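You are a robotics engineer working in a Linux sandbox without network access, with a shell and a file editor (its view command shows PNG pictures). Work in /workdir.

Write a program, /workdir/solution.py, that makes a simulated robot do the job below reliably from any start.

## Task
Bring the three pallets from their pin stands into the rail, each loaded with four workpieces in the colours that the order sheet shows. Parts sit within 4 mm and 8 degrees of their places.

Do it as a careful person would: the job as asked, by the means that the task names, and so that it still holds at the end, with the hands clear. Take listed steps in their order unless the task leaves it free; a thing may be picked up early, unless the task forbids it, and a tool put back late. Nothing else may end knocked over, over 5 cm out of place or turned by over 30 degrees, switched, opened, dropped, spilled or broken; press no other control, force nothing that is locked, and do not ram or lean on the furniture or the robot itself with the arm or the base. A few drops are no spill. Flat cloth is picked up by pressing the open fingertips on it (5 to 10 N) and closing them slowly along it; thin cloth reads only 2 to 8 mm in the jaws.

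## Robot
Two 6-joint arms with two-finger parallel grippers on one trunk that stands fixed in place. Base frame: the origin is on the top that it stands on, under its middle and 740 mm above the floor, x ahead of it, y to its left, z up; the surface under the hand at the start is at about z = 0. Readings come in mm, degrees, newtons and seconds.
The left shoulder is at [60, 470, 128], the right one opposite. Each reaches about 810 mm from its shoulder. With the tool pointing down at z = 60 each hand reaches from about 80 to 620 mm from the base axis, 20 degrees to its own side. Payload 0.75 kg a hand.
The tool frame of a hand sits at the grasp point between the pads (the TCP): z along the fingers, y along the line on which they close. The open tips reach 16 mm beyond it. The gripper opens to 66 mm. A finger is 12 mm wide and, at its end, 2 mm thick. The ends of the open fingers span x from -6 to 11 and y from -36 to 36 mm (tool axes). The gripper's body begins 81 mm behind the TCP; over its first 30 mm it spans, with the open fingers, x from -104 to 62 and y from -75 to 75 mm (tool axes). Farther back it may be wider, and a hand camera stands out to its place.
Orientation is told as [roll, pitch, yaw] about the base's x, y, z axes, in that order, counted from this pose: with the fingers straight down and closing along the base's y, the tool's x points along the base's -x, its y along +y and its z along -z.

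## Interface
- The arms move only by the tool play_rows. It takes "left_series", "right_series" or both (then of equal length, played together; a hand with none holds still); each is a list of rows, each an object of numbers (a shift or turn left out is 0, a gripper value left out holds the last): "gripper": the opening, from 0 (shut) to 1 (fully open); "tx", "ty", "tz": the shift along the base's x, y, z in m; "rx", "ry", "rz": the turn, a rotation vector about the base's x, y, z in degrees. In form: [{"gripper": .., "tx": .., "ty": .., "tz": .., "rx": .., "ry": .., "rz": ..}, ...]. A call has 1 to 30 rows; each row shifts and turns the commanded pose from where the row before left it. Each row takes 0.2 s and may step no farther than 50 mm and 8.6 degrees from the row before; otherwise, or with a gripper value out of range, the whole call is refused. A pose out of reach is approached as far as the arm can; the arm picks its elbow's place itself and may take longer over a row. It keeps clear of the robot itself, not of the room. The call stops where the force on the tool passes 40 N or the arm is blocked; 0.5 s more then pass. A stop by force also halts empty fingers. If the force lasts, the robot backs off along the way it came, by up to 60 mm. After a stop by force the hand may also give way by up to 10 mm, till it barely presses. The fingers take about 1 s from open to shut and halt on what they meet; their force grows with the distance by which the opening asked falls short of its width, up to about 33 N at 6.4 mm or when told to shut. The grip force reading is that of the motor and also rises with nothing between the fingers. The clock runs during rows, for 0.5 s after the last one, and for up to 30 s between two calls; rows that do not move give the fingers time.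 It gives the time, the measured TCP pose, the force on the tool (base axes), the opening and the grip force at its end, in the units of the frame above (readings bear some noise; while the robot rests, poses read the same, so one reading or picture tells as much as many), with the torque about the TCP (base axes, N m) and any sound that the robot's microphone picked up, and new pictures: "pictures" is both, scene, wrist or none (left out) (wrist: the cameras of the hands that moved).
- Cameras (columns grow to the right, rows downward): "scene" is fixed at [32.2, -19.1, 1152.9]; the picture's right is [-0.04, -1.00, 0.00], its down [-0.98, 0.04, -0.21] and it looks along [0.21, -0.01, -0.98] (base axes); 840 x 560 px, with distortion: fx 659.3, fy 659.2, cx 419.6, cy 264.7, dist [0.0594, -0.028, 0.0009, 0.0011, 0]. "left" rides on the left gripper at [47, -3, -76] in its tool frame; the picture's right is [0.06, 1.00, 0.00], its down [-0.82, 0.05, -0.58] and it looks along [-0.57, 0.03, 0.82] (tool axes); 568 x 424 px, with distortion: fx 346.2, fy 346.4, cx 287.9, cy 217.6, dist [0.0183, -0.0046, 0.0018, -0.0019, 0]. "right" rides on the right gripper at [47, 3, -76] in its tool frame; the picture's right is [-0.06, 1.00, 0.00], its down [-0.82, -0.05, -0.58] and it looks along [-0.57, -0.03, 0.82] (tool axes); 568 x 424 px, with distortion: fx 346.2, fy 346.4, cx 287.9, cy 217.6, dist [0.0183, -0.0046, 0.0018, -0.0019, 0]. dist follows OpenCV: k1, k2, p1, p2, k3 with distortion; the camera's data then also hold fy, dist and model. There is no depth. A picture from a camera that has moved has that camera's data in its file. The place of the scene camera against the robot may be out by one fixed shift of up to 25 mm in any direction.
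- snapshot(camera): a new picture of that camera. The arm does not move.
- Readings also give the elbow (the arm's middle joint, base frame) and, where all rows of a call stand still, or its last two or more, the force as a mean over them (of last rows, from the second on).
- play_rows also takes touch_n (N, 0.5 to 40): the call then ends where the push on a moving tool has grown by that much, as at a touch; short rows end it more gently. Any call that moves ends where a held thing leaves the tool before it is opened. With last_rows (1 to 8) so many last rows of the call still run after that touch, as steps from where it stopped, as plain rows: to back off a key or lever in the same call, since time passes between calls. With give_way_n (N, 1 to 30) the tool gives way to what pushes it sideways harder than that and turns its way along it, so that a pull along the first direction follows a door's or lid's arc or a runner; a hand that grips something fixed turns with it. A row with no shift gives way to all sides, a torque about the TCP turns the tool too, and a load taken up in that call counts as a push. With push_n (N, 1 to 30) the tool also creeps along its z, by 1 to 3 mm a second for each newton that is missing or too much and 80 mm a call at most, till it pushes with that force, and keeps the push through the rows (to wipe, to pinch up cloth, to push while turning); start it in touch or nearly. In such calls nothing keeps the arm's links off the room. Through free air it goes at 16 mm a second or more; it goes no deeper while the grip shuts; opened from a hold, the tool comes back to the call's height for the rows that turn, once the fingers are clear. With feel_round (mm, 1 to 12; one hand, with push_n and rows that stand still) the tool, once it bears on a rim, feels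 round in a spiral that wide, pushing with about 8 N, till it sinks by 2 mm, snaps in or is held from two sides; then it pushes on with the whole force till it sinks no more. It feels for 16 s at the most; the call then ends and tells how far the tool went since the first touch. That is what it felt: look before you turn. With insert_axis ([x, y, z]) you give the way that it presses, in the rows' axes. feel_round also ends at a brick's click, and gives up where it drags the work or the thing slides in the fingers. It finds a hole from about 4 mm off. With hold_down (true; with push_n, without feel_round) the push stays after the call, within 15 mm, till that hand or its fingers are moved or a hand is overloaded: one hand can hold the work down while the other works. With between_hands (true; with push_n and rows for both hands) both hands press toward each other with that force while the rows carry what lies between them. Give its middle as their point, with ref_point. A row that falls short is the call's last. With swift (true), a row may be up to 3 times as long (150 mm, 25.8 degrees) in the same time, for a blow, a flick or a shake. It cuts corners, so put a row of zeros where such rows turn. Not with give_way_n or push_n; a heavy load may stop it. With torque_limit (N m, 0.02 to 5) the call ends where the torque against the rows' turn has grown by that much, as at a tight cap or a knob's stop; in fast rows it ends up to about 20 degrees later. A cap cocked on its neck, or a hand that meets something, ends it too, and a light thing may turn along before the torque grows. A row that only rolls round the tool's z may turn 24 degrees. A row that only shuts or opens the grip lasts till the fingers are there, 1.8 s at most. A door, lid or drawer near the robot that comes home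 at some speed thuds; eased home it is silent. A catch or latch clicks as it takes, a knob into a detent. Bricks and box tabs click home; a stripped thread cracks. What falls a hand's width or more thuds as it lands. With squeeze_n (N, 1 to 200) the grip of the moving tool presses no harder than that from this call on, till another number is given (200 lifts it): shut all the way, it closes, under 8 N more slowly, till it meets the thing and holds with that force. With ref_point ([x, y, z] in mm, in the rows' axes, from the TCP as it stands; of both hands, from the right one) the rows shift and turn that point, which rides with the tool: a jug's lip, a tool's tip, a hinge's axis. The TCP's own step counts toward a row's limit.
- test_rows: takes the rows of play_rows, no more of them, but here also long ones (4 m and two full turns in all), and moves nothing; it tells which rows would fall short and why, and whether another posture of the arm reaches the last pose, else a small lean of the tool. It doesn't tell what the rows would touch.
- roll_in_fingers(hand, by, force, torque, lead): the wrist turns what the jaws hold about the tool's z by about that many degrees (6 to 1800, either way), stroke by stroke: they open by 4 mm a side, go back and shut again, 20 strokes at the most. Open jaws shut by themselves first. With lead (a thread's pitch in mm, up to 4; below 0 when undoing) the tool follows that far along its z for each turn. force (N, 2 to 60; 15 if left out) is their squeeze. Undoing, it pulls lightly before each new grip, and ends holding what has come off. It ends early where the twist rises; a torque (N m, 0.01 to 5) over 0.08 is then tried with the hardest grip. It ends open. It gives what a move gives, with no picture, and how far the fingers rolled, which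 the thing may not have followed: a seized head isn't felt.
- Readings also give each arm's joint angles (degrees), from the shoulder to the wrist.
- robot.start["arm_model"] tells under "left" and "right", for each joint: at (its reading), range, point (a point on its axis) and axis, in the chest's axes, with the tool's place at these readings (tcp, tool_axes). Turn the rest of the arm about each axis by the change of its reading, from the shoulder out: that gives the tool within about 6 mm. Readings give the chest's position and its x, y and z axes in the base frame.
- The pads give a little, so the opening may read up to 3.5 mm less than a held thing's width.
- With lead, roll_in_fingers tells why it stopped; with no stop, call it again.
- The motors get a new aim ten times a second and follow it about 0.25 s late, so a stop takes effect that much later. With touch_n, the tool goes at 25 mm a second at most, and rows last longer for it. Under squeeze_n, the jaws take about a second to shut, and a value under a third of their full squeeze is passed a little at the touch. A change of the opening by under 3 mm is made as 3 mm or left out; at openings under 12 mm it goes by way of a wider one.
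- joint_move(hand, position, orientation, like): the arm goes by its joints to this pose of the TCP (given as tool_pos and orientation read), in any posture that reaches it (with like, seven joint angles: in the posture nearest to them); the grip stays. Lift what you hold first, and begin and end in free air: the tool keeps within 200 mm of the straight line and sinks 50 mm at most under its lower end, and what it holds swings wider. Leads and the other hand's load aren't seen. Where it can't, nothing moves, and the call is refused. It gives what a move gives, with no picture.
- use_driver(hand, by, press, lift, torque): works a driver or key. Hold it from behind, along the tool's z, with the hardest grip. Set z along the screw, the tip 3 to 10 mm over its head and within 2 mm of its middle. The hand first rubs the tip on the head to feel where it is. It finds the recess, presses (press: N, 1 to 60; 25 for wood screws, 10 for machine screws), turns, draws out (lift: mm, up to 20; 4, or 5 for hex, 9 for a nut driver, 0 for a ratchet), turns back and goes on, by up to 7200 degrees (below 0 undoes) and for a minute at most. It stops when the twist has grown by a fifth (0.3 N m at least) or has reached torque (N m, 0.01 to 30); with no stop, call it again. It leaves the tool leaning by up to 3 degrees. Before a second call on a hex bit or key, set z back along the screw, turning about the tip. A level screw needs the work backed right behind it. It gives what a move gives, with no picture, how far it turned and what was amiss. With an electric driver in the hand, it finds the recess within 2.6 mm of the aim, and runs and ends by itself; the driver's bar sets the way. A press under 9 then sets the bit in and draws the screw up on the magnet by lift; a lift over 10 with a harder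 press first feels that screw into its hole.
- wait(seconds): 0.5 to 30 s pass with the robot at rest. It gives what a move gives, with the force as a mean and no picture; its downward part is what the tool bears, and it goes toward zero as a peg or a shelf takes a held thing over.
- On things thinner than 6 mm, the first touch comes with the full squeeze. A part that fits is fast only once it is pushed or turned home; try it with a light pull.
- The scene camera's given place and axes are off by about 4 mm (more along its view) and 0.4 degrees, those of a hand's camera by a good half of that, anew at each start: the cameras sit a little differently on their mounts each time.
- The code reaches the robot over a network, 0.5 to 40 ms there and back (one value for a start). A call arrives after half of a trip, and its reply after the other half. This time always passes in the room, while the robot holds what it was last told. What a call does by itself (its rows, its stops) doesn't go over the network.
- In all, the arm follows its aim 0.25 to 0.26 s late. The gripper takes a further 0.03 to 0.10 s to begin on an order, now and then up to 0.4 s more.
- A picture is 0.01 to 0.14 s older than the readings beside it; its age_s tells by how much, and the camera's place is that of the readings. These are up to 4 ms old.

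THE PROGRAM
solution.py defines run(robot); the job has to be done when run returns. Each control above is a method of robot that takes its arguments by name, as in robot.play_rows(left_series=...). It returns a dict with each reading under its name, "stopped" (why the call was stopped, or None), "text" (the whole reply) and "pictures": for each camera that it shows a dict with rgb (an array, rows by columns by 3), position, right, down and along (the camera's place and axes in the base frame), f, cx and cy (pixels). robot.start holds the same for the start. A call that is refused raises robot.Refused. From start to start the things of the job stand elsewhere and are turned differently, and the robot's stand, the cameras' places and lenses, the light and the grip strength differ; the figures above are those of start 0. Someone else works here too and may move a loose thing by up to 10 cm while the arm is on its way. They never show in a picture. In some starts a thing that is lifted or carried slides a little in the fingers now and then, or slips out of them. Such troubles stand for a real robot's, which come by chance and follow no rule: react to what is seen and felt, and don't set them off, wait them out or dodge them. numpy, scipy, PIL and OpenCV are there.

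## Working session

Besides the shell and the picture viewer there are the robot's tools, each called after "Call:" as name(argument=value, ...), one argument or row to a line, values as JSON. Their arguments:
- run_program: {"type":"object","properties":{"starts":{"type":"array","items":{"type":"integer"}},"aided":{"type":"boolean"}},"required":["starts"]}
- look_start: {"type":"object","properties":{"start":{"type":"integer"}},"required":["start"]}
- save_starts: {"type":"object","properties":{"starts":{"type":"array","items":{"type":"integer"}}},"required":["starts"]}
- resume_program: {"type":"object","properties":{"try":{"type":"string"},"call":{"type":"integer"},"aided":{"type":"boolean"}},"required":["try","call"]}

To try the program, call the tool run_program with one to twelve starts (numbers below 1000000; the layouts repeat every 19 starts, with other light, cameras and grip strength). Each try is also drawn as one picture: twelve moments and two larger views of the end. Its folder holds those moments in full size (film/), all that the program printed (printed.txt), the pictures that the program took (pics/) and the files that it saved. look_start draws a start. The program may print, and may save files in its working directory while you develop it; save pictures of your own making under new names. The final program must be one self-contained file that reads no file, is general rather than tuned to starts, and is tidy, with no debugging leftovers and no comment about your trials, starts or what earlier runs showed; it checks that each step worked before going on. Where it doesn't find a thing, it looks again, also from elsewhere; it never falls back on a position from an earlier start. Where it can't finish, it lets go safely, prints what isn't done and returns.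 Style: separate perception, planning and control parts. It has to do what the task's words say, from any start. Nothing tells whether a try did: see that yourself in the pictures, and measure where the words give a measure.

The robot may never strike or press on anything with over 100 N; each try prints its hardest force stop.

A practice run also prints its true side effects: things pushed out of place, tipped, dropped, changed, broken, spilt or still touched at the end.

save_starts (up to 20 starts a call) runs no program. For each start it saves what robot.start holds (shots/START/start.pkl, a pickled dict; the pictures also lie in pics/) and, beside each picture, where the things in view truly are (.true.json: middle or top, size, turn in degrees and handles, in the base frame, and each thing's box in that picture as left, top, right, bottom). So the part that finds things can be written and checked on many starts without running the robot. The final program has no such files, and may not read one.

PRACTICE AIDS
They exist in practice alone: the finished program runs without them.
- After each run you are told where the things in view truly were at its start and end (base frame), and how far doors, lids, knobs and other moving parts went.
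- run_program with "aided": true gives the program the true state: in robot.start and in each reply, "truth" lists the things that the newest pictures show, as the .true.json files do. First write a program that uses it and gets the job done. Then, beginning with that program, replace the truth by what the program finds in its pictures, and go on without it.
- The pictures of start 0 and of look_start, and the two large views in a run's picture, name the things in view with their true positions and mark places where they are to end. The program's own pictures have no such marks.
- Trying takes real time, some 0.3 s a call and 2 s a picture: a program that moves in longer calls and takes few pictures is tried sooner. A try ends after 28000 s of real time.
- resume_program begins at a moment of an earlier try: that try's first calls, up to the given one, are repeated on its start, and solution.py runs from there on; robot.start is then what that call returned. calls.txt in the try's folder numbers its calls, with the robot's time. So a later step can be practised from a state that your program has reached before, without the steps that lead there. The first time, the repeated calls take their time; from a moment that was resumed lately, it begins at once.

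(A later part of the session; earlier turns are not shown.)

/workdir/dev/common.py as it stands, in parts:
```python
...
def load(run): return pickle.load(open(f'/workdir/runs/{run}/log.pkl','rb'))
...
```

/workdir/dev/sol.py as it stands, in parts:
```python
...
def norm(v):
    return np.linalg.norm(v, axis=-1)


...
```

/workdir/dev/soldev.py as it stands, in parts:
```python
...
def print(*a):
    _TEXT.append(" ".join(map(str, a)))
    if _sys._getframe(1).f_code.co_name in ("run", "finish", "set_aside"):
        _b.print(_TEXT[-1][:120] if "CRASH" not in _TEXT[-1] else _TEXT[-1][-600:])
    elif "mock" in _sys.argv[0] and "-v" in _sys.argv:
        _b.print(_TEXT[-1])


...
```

Call:
run_program(
  starts=[212,213,214,215,216,217,218],
  aided=false,
)

```text
start 212: the program ran to its end; ended at 627 s after 361 calls; force stops 0; side effects: none; picture: runs/022_start212/film.png
truly, at the start (base frame, mm): practice pallet middle [410.0, 185.0, 82.0], turned -90.0 degrees; practice pallet middle [410.0, 25.0, 82.0], turned -90.0 degrees; practice pallet middle [410.0, -135.0, 82.0], turned -90.0 degrees; tall red workpiece middle [343.0, 426.0, 19.0], turned 112.0 degrees; tall silver workpiece middle [252.0, 464.0, 19.0], turned 112.0 degrees; tall red workpiece middle [370.0, 361.0, 19.0], turned 112.0 degrees; tall black workpiece middle [305.0, 335.0, 19.0], turned 112.0 degrees; tall silver workpiece middle [317.0, 491.0, 19.0], turned 112.0 degrees; tall black workpiece middle [302.0, -375.0, 19.0], turned 107.0 degrees; tall black workpiece middle [278.0, 400.0, 19.0], turned 112.0 degrees; tall silver workpiece middle [214.0, -329.0, 19.0], turned 107.0 degrees; tall black workpiece middle [323.0, -442.0, 19.0], turned 107.0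 degrees; tall red workpiece middle [256.0, -463.0, 19.0], turned 107.0 degrees; tall silver workpiece middle [281.0, -308.0, 19.0], turned 107.0 degrees; tall red workpiece middle [235.0, -396.0, 19.0], turned 107.0 degrees; green supply tray middle [269.0, -385.0, 7.0], turned -73.0 degrees
truly, at the end (base frame, mm): practice pallet middle [259.0, 149.0, 31.0], turned -90.0 degrees; practice pallet middle [260.0, 25.0, 31.0], turned -90.0 degrees; practice pallet middle [260.0, -99.0, 31.0], turned -90.0 degrees; tall red workpiece middle [231.0, 176.0, 21.0], turned 112.0 degrees; tall silver workpiece middle [232.0, 121.0, 21.0], turned 112.0 degrees; tall red workpiece middle [286.0, 177.0, 21.0], turned 112.0 degrees; tall black workpiece middle [288.0, 53.0, 21.0], turned 113.0 degrees; tall silver workpiece middle [232.0, 52.0, 21.0], turned 112.0 degrees; tall black workpiece middle [233.0, -72.0, 21.0], turned 107.0 degrees; tall black workpiece middle [286.0, 122.0, 21.0], turned 112.0 degrees; tall silver workpiece middle [286.0, -2.0, 21.0], turned 108.0 degrees; tall black workpiece middle [234.0, -3.0, 21.0], turned 107.0 degrees; tall red workpiece middle [287.0, -126.0, 21.0], turned 111.0 degrees; tall silver workpiece middle [289.0, -73.0, 21.0], turned 108.0 degrees; tall red workpiece middle [234.0, -126.0, 21.0], turned 107.0 degrees; blue supply tray middle [311.0, 413.0, 7.0], turned -68.0 degrees
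All three pallets are in the rail, loaded as the sheet shows.

start 213: the program ran to its end; ended at 700 s after 411 calls; force stops 0; side effects: none; picture: runs/022_start213/film.png
truly, at the start (base frame, mm): practice pallet middle [410.0, 185.0, 82.0], turned -90.0 degrees; practice pallet middle [410.0, 25.0, 82.0], turned -90.0 degrees; practice pallet middle [410.0, -135.0, 82.0], turned -90.0 degrees; tall red workpiece middle [295.0, 416.0, 19.0], turned 101.0 degrees; tall silver workpiece middle [213.0, 471.0, 19.0], turned 101.0 degrees; tall red workpiece middle [309.0, 347.0, 19.0], turned 101.0 degrees; tall black workpiece middle [240.0, 333.0, 19.0], turned 101.0 degrees; tall silver workpiece middle [281.0, 484.0, 19.0], turned 101.0 degrees; tall black workpiece middle [358.0, -346.0, 19.0], turned 84.0 degrees; tall black workpiece middle [226.0, 402.0, 19.0], turned 101.0 degrees; tall silver workpiece middle [296.0, -269.0, 19.0], turned 84.0 degrees; tall black workpiece middle [350.0, -416.0, 19.0], turned 84.0 degrees; tall red workpiece middle [280.0, -408.0, 19.0], turned 84.0 degrees; tall silver workpiece middle [366.0, -277.0, 19.0], turned 84.0 degrees; tall red workpiece middle [288.0, -338.0, 19.0], turned 84.0 degrees; green supply tray middle [323.0, -342.0, 7.0], turned -96.0 degrees
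truly, at the end (base frame, mm): practice pallet middle [260.0, 147.0, 31.0], turned -90.0 degrees; practice pallet middle [260.0, 24.0, 31.0], turned -90.0 degrees; practice pallet middle [260.0, -99.0, 31.0], turned -90.0 degrees; tall red workpiece middle [232.0, 173.0, 21.0], turned 91.0 degrees; tall silver workpiece middle [232.0, 119.0, 21.0], turned 146.0 degrees; tall red workpiece middle [288.0, 173.0, 21.0], turned 102.0 degrees; tall black workpiece middle [286.0, 120.0, 21.0], turned 102.0 degrees; tall silver workpiece middle [232.0, 51.0, 21.0], turned 101.0 degrees; tall black workpiece middle [232.0, -2.0, 21.0], turned 83.0 degrees; tall black workpiece middle [287.0, 51.0, 21.0], turned 101.0 degrees; tall silver workpiece middle [285.0, -71.0, 21.0], turned 83.0 degrees; tall black workpiece middle [232.0, -72.0, 21.0], turned 83.0 degrees; tall red workpiece middle [232.0, -126.0, 21.0], turned 84.0 degrees; tall silver workpiece middle [286.0, -2.0, 21.0], turned 83.0 degrees; tall red workpiece middle [286.0, -127.0, 21.0], turned 83.0 degrees; planet gear middle [285.0, -785.0, 9.0], turned -90.0 degrees
All three pallets are in the rail, loaded as the sheet shows.

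start 214: the program ran to its end; ended at 708 s after 419 calls; force stops 0; side effects: none; picture: runs/022_start214/film.png
truly, at the start (base frame, mm): practice pallet middle [410.0, 235.0, 82.0], turned -90.0 degrees; practice pallet middle [410.0, 75.0, 82.0], turned -90.0 degrees; practice pallet middle [410.0, -85.0, 82.0], turned -90.0 degrees; tall red workpiece middle [357.0, 466.0, 19.0], turned 114.0 degrees; tall silver workpiece middle [265.0, 502.0, 19.0], turned 114.0 degrees; tall red workpiece middle [385.0, 402.0, 19.0], turned 114.0 degrees; tall black workpiece middle [321.0, 373.0, 19.0], turned 114.0 degrees; tall silver workpiece middle [329.0, 530.0, 19.0], turned 114.0 degrees; tall black workpiece middle [272.0, -323.0, 19.0], turned 103.0 degrees; tall black workpiece middle [293.0, 438.0, 19.0], turned 114.0 degrees; tall silver workpiece middle [188.0, -271.0, 19.0], turned 103.0 degrees; tall black workpiece middle [287.0, -391.0, 19.0], turned 103.0 degrees; tall red workpiece middle [219.0, -407.0, 19.0], turned 103.0 degrees; tall silver workpiece middle [256.0, -255.0, 19.0], turned 103.0 degrees; tall red workpiece middle [203.0, -339.0, 19.0], turned 103.0 degrees; green supply tray middle [238.0, -331.0, 7.0], turned -77.0 degrees
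truly, at the end (base frame, mm): practice pallet middle [259.0, 198.0, 31.0], turned -90.0 degrees; practice pallet middle [259.0, 75.0, 31.0], turned -90.0 degrees; practice pallet middle [260.0, -50.0, 31.0], turned -90.0 degrees; tall red workpiece middle [232.0, 226.0, 21.0], turned 113.0 degrees; tall silver workpiece middle [232.0, 171.0, 21.0], turned 114.0 degrees; tall red workpiece middle [286.0, 225.0, 21.0], turned 114.0 degrees; tall black workpiece middle [286.0, 103.0, 21.0], turned 113.0 degrees; tall silver workpiece middle [231.0, 102.0, 21.0], turned 113.0 degrees; tall black workpiece middle [232.0, -25.0, 21.0], turned 103.0 degrees; tall black workpiece middle [286.0, 170.0, 21.0], turned 114.0 degrees; tall silver workpiece middle [287.0, 47.0, 21.0], turned 104.0 degrees; tall black workpiece middle [232.0, 47.0, 21.0], turned 103.0 degrees; tall red workpiece middle [288.0, -77.0, 21.0], turned 58.0 degrees; tall silver workpiece middle [287.0, -25.0, 21.0], turned 103.0 degrees; tall red workpiece middle [234.0, -77.0, 21.0], turned 102.0 degrees; planet gear middle [285.0, -735.0, 9.0], turned -90.0 degrees
All three pallets are in the rail, loaded as the sheet shows.

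start 215: the program ran to its end; ended at 805 s after 452 calls; force stops 0; side effects: none; picture: runs/022_start215/film.png
truly, at the start (base frame, mm): practice pallet middle [410.0, 185.0, 82.0], turned -90.0 degrees; practice pallet middle [410.0, 25.0, 82.0], turned -90.0 degrees; practice pallet middle [532.0, -276.0, 28.0], turned -150.0 degrees; tall red workpiece middle [373.0, 416.0, 19.0], turned 69.0 degrees; tall silver workpiece middle [333.0, 506.0, 19.0], turned 69.0 degrees; tall red workpiece middle [349.0, 351.0, 19.0], turned 69.0 degrees; tall black workpiece middle [283.0, 375.0, 19.0], turned 69.0 degrees; tall silver workpiece middle [398.0, 481.0, 19.0], turned 69.0 degrees; tall black workpiece middle [311.0, -340.0, 19.0], turned 98.0 degrees; tall black workpiece middle [308.0, 441.0, 19.0], turned 69.0 degrees; tall silver workpiece middle [233.0, -280.0, 19.0], turned 98.0 degrees; tall black workpiece middle [320.0, -409.0, 19.0], turned 98.0 degrees; tall red workpiece middle [251.0, -419.0, 19.0], turned 98.0 degrees; tall silver workpiece middle [302.0, -271.0, 19.0], turned 98.0 degrees; tall red workpiece middle [242.0, -349.0, 19.0], turned 98.0 degrees; green supply tray middle [276.0, -345.0, 7.0], turned -82.0 degrees
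truly, at the end (base frame, mm): practice pallet middle [259.0, 148.0, 31.0], turned -90.0 degrees; practice pallet middle [260.0, 24.0, 31.0], turned -90.0 degrees; practice pallet middle [259.0, -99.0, 31.0], turned -180.0 degrees; tall red workpiece middle [232.0, 174.0, 21.0], turned 69.0 degrees; tall silver workpiece middle [231.0, 121.0, 21.0], turned 69.0 degrees; tall red workpiece middle [287.0, 176.0, 21.0], turned 69.0 degrees; tall black workpiece middle [285.0, 121.0, 21.0], turned 69.0 degrees; tall silver workpiece middle [233.0, 51.0, 21.0], turned 68.0 degrees; tall black workpiece middle [233.0, -2.0, 21.0], turned -157.0 degrees; tall black workpiece middle [288.0, 52.0, 21.0], turned 70.0 degrees; tall silver workpiece middle [286.0, -1.0, 21.0], turned 97.0 degrees; tall black workpiece middle [233.0, -72.0, 21.0], turned 98.0 degrees; tall red workpiece middle [287.0, -127.0, 21.0], turned 98.0 degrees; tall silver workpiece middle [286.0, -71.0, 21.0], turned 98.0 degrees; tall red workpiece middle [233.0, -125.0, 21.0], turned 98.0 degrees; blue supply tray middle [341.0, 428.0, 7.0], turned -111.0 degrees
Taking a fresh look: stopped in row 9 (right hand): the held thing left the tool; the commanded pose is now the measured one
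All three pallets are in the rail, loaded as the sheet shows.

start 216: the program ran to its end; ended at 770 s after 431 calls; force stops 0; side effects: none; picture: runs/022_start216/film.png
truly, at the start (base frame, mm): practice pallet middle [410.0, 135.0, 82.0], turned -90.0 degrees; practice pallet middle [410.0, -25.0, 82.0], turned -90.0 degrees; practice pallet middle [410.0, -185.0, 82.0], turned -90.0 degrees; tall red workpiece middle [290.0, 321.0, 19.0], turned 92.0 degrees; tall silver workpiece middle [219.0, 389.0, 19.0], turned 92.0 degrees; tall red workpiece middle [292.0, 251.0, 19.0], turned 92.0 degrees; tall black workpiece middle [222.0, 249.0, 19.0], turned 92.0 degrees; tall silver workpiece middle [289.0, 390.0, 19.0], turned 92.0 degrees; tall black workpiece middle [220.0, 319.0, 19.0], turned 92.0 degrees; tall silver workpiece middle [266.0, -318.0, 19.0], turned 75.0 degrees; tall silver workpiece middle [333.0, -336.0, 19.0], turned 75.0 degrees; tall red workpiece middle [248.0, -385.0, 19.0], turned 75.0 degrees; blue supply tray middle [255.0, 320.0, 7.0], turned -88.0 degrees; order sheet middle [601.0, 39.0, 133.0], turned -87.0 degrees; green supply tray middle [281.0, -395.0, 7.0], turned -105.0 degrees
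truly, at the end (base frame, mm): practice pallet middle [260.0, 99.0, 31.0], turned -90.0 degrees; practice pallet middle [260.0, -24.0, 31.0], turned -90.0 degrees; practice pallet middle [261.0, -148.0, 31.0], turned -90.0 degrees; tall red workpiece middle [233.0, 125.0, 21.0], turned 91.0 degrees; tall silver workpiece middle [232.0, 73.0, 21.0], turned 136.0 degrees; tall red workpiece middle [287.0, 126.0, 21.0], turned 92.0 degrees; tall black workpiece middle [287.0, 4.0, 21.0], turned 92.0 degrees; tall silver workpiece middle [235.0, 4.0, 21.0], turned 136.0 degrees; tall black workpiece middle [233.0, -50.0, 21.0], turned 74.0 degrees; tall black workpiece middle [287.0, 71.0, 21.0], turned 91.0 degrees; tall silver workpiece middle [288.0, -121.0, 21.0], turned 75.0 degrees; tall black workpiece middle [234.0, -120.0, 21.0], turned 75.0 degrees; tall red workpiece middle [233.0, -175.0, 21.0], turned 75.0 degrees; tall silver workpiece middle [287.0, -50.0, 21.0], turned 76.0 degrees; tall red workpiece middle [287.0, -174.0, 21.0], turned 75.0 degrees; green supply tray middle [281.0, -395.0, 7.0], turned -105.0 degrees
Taking a fresh look: the silver piece does not go into the front left pocket of the middle bay
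All three pallets are in the rail, loaded as the sheet shows.

start 217: the program ran to its end; ended at 645 s after 364 calls; force stops 0; side effects: none; picture: runs/022_start217/film.png
truly, at the start (base frame, mm): practice pallet middle [310.0, 235.0, 82.0], turned -90.0 degrees; practice pallet middle [310.0, 75.0, 82.0], turned -90.0 degrees; practice pallet middle [310.0, -85.0, 82.0], turned -90.0 degrees; tall red workpiece middle [289.0, 459.0, 19.0], turned 118.0 degrees; tall silver workpiece middle [194.0, 487.0, 19.0], turned 118.0 degrees; tall red workpiece middle [322.0, 397.0, 19.0], turned 118.0 degrees; tall black workpiece middle [260.0, 364.0, 19.0], turned 118.0 degrees; tall silver workpiece middle [256.0, 520.0, 19.0], turned 118.0 degrees; tall black workpiece middle [360.0, -306.0, 19.0], turned 77.0 degrees; tall black workpiece middle [227.0, 426.0, 19.0], turned 118.0 degrees; tall silver workpiece middle [307.0, -222.0, 19.0], turned 77.0 degrees; tall black workpiece middle [345.0, -374.0, 19.0], turned 77.0 degrees; tall red workpiece middle [277.0, -359.0, 19.0], turned 77.0 degrees; tall silver workpiece middle [376.0, -238.0, 19.0], turned 77.0 degrees; tall red workpiece middle [292.0, -291.0, 19.0], turned 77.0 degrees; blue supply tray middle [258.0, 442.0, 7.0], turned -62.0 degrees
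truly, at the end (base frame, mm): practice pallet middle [160.0, 198.0, 31.0], turned -90.0 degrees; practice pallet middle [160.0, 75.0, 31.0], turned -90.0 degrees; practice pallet middle [160.0, -49.0, 31.0], turned -90.0 degrees; tall red workpiece middle [133.0, 226.0, 21.0], turned 118.0 degrees; tall silver workpiece middle [133.0, 171.0, 21.0], turned 149.0 degrees; tall red workpiece middle [187.0, 225.0, 21.0], turned 118.0 degrees; tall black workpiece middle [188.0, 103.0, 21.0], turned 118.0 degrees; tall silver workpiece middle [133.0, 101.0, 21.0], turned 118.0 degrees; tall black workpiece middle [135.0, 48.0, 21.0], turned 77.0 degrees; tall black workpiece middle [187.0, 171.0, 21.0], turned 118.0 degrees; tall silver workpiece middle [187.0, -22.0, 21.0], turned 77.0 degrees; tall black workpiece middle [133.0, -21.0, 21.0], turned 78.0 degrees; tall red workpiece middle [134.0, -76.0, 21.0], turned 78.0 degrees; tall silver workpiece middle [186.0, 48.0, 21.0], turned 77.0 degrees; tall red workpiece middle [187.0, -75.0, 21.0], turned 78.0 degrees; green centre cap middle [335.0, -705.0, 8.0], turned -90.0 degrees
All three pallets are in the rail, loaded as the sheet shows.

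start 218: the program ran to its end; ended at 629 s after 356 calls; force stops 0; side effects: none; picture: runs/022_start218/film.png
truly, at the start (base frame, mm): practice pallet middle [410.0, 185.0, 82.0], turned -90.0 degrees; practice pallet middle [410.0, 25.0, 82.0], turned -90.0 degrees; practice pallet middle [410.0, -135.0, 82.0], turned -90.0 degrees; tall red workpiece middle [378.0, 438.0, 19.0], turned 108.0 degrees; tall silver workpiece middle [290.0, 483.0, 19.0], turned 108.0 degrees; tall red workpiece middle [399.0, 371.0, 19.0], turned 108.0 degrees; tall black workpiece middle [332.0, 350.0, 19.0], turned 108.0 degrees; tall silver workpiece middle [357.0, 504.0, 19.0], turned 108.0 degrees; tall black workpiece middle [272.0, -335.0, 19.0], turned 72.0 degrees; tall black workpiece middle [311.0, 417.0, 19.0], turned 108.0 degrees; tall silver workpiece middle [227.0, -247.0, 19.0], turned 72.0 degrees; tall black workpiece middle [250.0, -402.0, 19.0], turned 72.0 degrees; tall red workpiece middle [184.0, -380.0, 19.0], turned 72.0 degrees; tall silver workpiece middle [294.0, -269.0, 19.0], turned 72.0 degrees; tall red workpiece middle [205.0, -314.0, 19.0], turned 72.0 degrees; blue supply tray middle [344.0, 427.0, 7.0], turned -72.0 degrees
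truly, at the end (base frame, mm): practice pallet middle [259.0, 148.0, 31.0], turned -90.0 degrees; practice pallet middle [259.0, 25.0, 31.0], turned -90.0 degrees; practice pallet middle [261.0, -97.0, 31.0], turned -90.0 degrees; tall red workpiece middle [232.0, 175.0, 21.0], turned 107.0 degrees; tall silver workpiece middle [232.0, 120.0, 21.0], turned 107.0 degrees; tall red workpiece middle [287.0, 175.0, 21.0], turned 108.0 degrees; tall black workpiece middle [287.0, 52.0, 21.0], turned 108.0 degrees; tall silver workpiece middle [233.0, 53.0, 21.0], turned 108.0 degrees; tall black workpiece middle [233.0, -1.0, 21.0], turned 72.0 degrees; tall black workpiece middle [286.0, 122.0, 21.0], turned 108.0 degrees; tall silver workpiece middle [285.0, -1.0, 21.0], turned 72.0 degrees; tall black workpiece middle [233.0, -69.0, 21.0], turned 72.0 degrees; tall red workpiece middle [233.0, -124.0, 21.0], turned 72.0 degrees; tall silver workpiece middle [287.0, -72.0, 21.0], turned 72.0 degrees; tall red workpiece middle [287.0, -124.0, 21.0], turned 72.0 degrees; blue supply tray middle [344.0, 427.0, 7.0], turned -72.0 degrees
All three pallets are in the rail, loaded as the sheet shows.
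```

```bash
cd /workdir; cat > tmp/meas022.py <<'E'
import numpy as np
R={
212:((260,25),[(259,149),(260,25),(260,-99)],"r231,176 s232,121 r286,177 b288,53 s232,52 b233,-72 b286,122 s286,-2 b234,-3 r287,-126 s289,-73 r234,-126"),
213:((260,25),[(260,147),(260,24),(260,-99)],"r232,173 s232,119 r288,173 b286,120 s232,51 b232,-2 b287,51 s285,-71 b232,-72 r232,-126 s286,-2 r286,-127"),
214:((260,75),[(259,198),(259,75),(260,-50)],"r232,226 s232,171 r286,225 b286,103 s231,102 b232,-25 b286,170 s287,47 b232,47 r288,-77 s287,-25 r234,-77"),
215:((260,25),[(259,148),(260,24),(259,-99)],"r232,174 s231,121 r287,176 b285,121 s233,51 b233,-2 b288,52 s286,-1 b233,-72 r287,-127 s286,-71 r233,-125"),
216:((260,-25),[(260,99),(260,-24),(261,-148)],"r233,125 s232,73 r287,126 b287,4 s235,4 b233,-50 b287,71 s288,-121 b234,-120 r233,-175 s287,-50 r287,-174"),
217:((160,75),[(160,198),(160,75),(160,-49)],"r133,226 s133,171 r187,225 b188,103 s133,101 b135,48 b187,171 s187,-22 b133,-21 r134,-76 s186,48 r187,-75"),
218:((260,25),[(259,148),(259,25),(261,-97)],"r232,175 s232,120 r287,175 b287,52 s233,53 b233,-1 b286,122 s285,-1 b233,-69 r233,-124 s287,-72 r287,-124"),
}
order=["rbrs","bssb","srbr"]; C=np.array([(27,27),(27,-27),(-27,27),(-27,-27)])
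for k,(c,pal,s) in R.items():
    P=[(t[0],np.array(eval(t[1:]),float)) for t in s.split()]
    bays=[np.array(c)+(0,d) for d in (124,0,-124)]
    pe=max(np.linalg.norm(b-p) for b,p in zip(bays,pal)); e1=e2=0; ok=True
    for b,p,o in zip(bays,pal,order):
        for q,col in zip(C,o):
            n=min(P,key=lambda t:np.linalg.norm(t[1]-b-q)); ok&=n[0]==col
            e1=max(e1,np.linalg.norm(n[1]-b-q)); e2=max(e2,np.linalg.norm(n[1]-p-q))
    print(k,"colours",ok,"pallet %.1f piece vs rail %.1f vs pocket %.1f"%(pe,e1,e2))
E
python3 tmp/meas022.py; python3 - <<'E'
import json,glob
f=sorted(glob.glob('/workdir/shots/0/pics/*scene*.true.json'))[0]
d=json.load(open(f))
it=d if isinstance(d,list) else d.get('things',d)
for t in it:
    if 'pallet' in json.dumps(t): print(t)
E
ls runs/022_start215/pics/*.png | tail -6
```

```text
212 colours True pallet 1.0 piece vs rail 2.2 vs pocket 2.2
213 colours True pallet 2.0 piece vs rail 3.2 vs pocket 2.2
214 colours True pallet 1.4 piece vs rail 3.2 vs pocket 2.2
215 colours True pallet 1.4 piece vs rail 2.2 vs pocket 2.2
216 colours True pallet 1.4 piece vs rail 2.8 vs pocket 2.2
217 colours True pallet 1.0 piece vs rail 2.0 vs pocket 2.0
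218 colours True pallet 2.2 piece vs rail 3.0 vs pocket 2.2
{'name': 'practice pallet', 'centre': [410.0, 235.0, 82.0], 'size': [104.0, 104.0, 56.0], 'yaw': -90.0, 'tilt': 0, 'foot_top_z': [54.0, 110.0], 'box': [227, 152, 290, 214]}
{'name': 'practice pallet', 'centre': [410.0, 75.0, 82.0], 'size': [104.0, 104.0, 56.0], 'yaw': -90.0, 'tilt': 0, 'foot_top_z': [54.0, 110.0], 'box': [322, 149, 384, 210]}
{'name': 'practice pallet', 'centre': [410.0, -85.0, 82.0], 'size': [104.0, 104.0, 56.0], 'yaw': -90.0, 'tilt': 0, 'foot_top_z': [54.0, 110.0], 'box': [415, 146, 478, 207]}
runs/022_start215/pics/482_right.png
runs/022_start215/pics/492_right.png
runs/022_start215/pics/496_left.png
runs/022_start215/pics/499_left.png
runs/022_start215/pics/502_right.png
runs/022_start215/pics/504_scene.png
```

View /workdir/runs/022_start215/film.png

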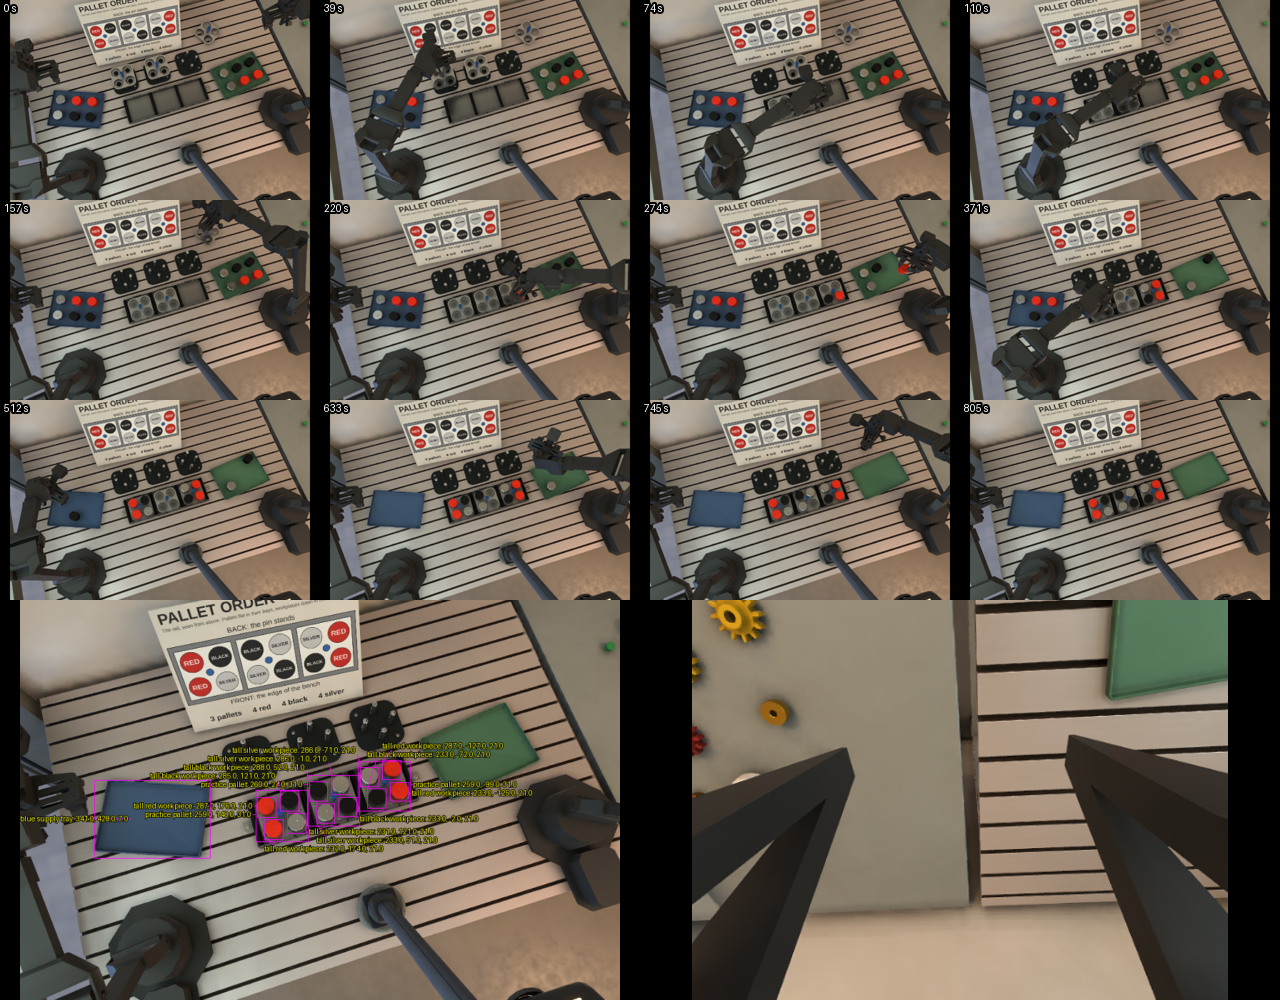

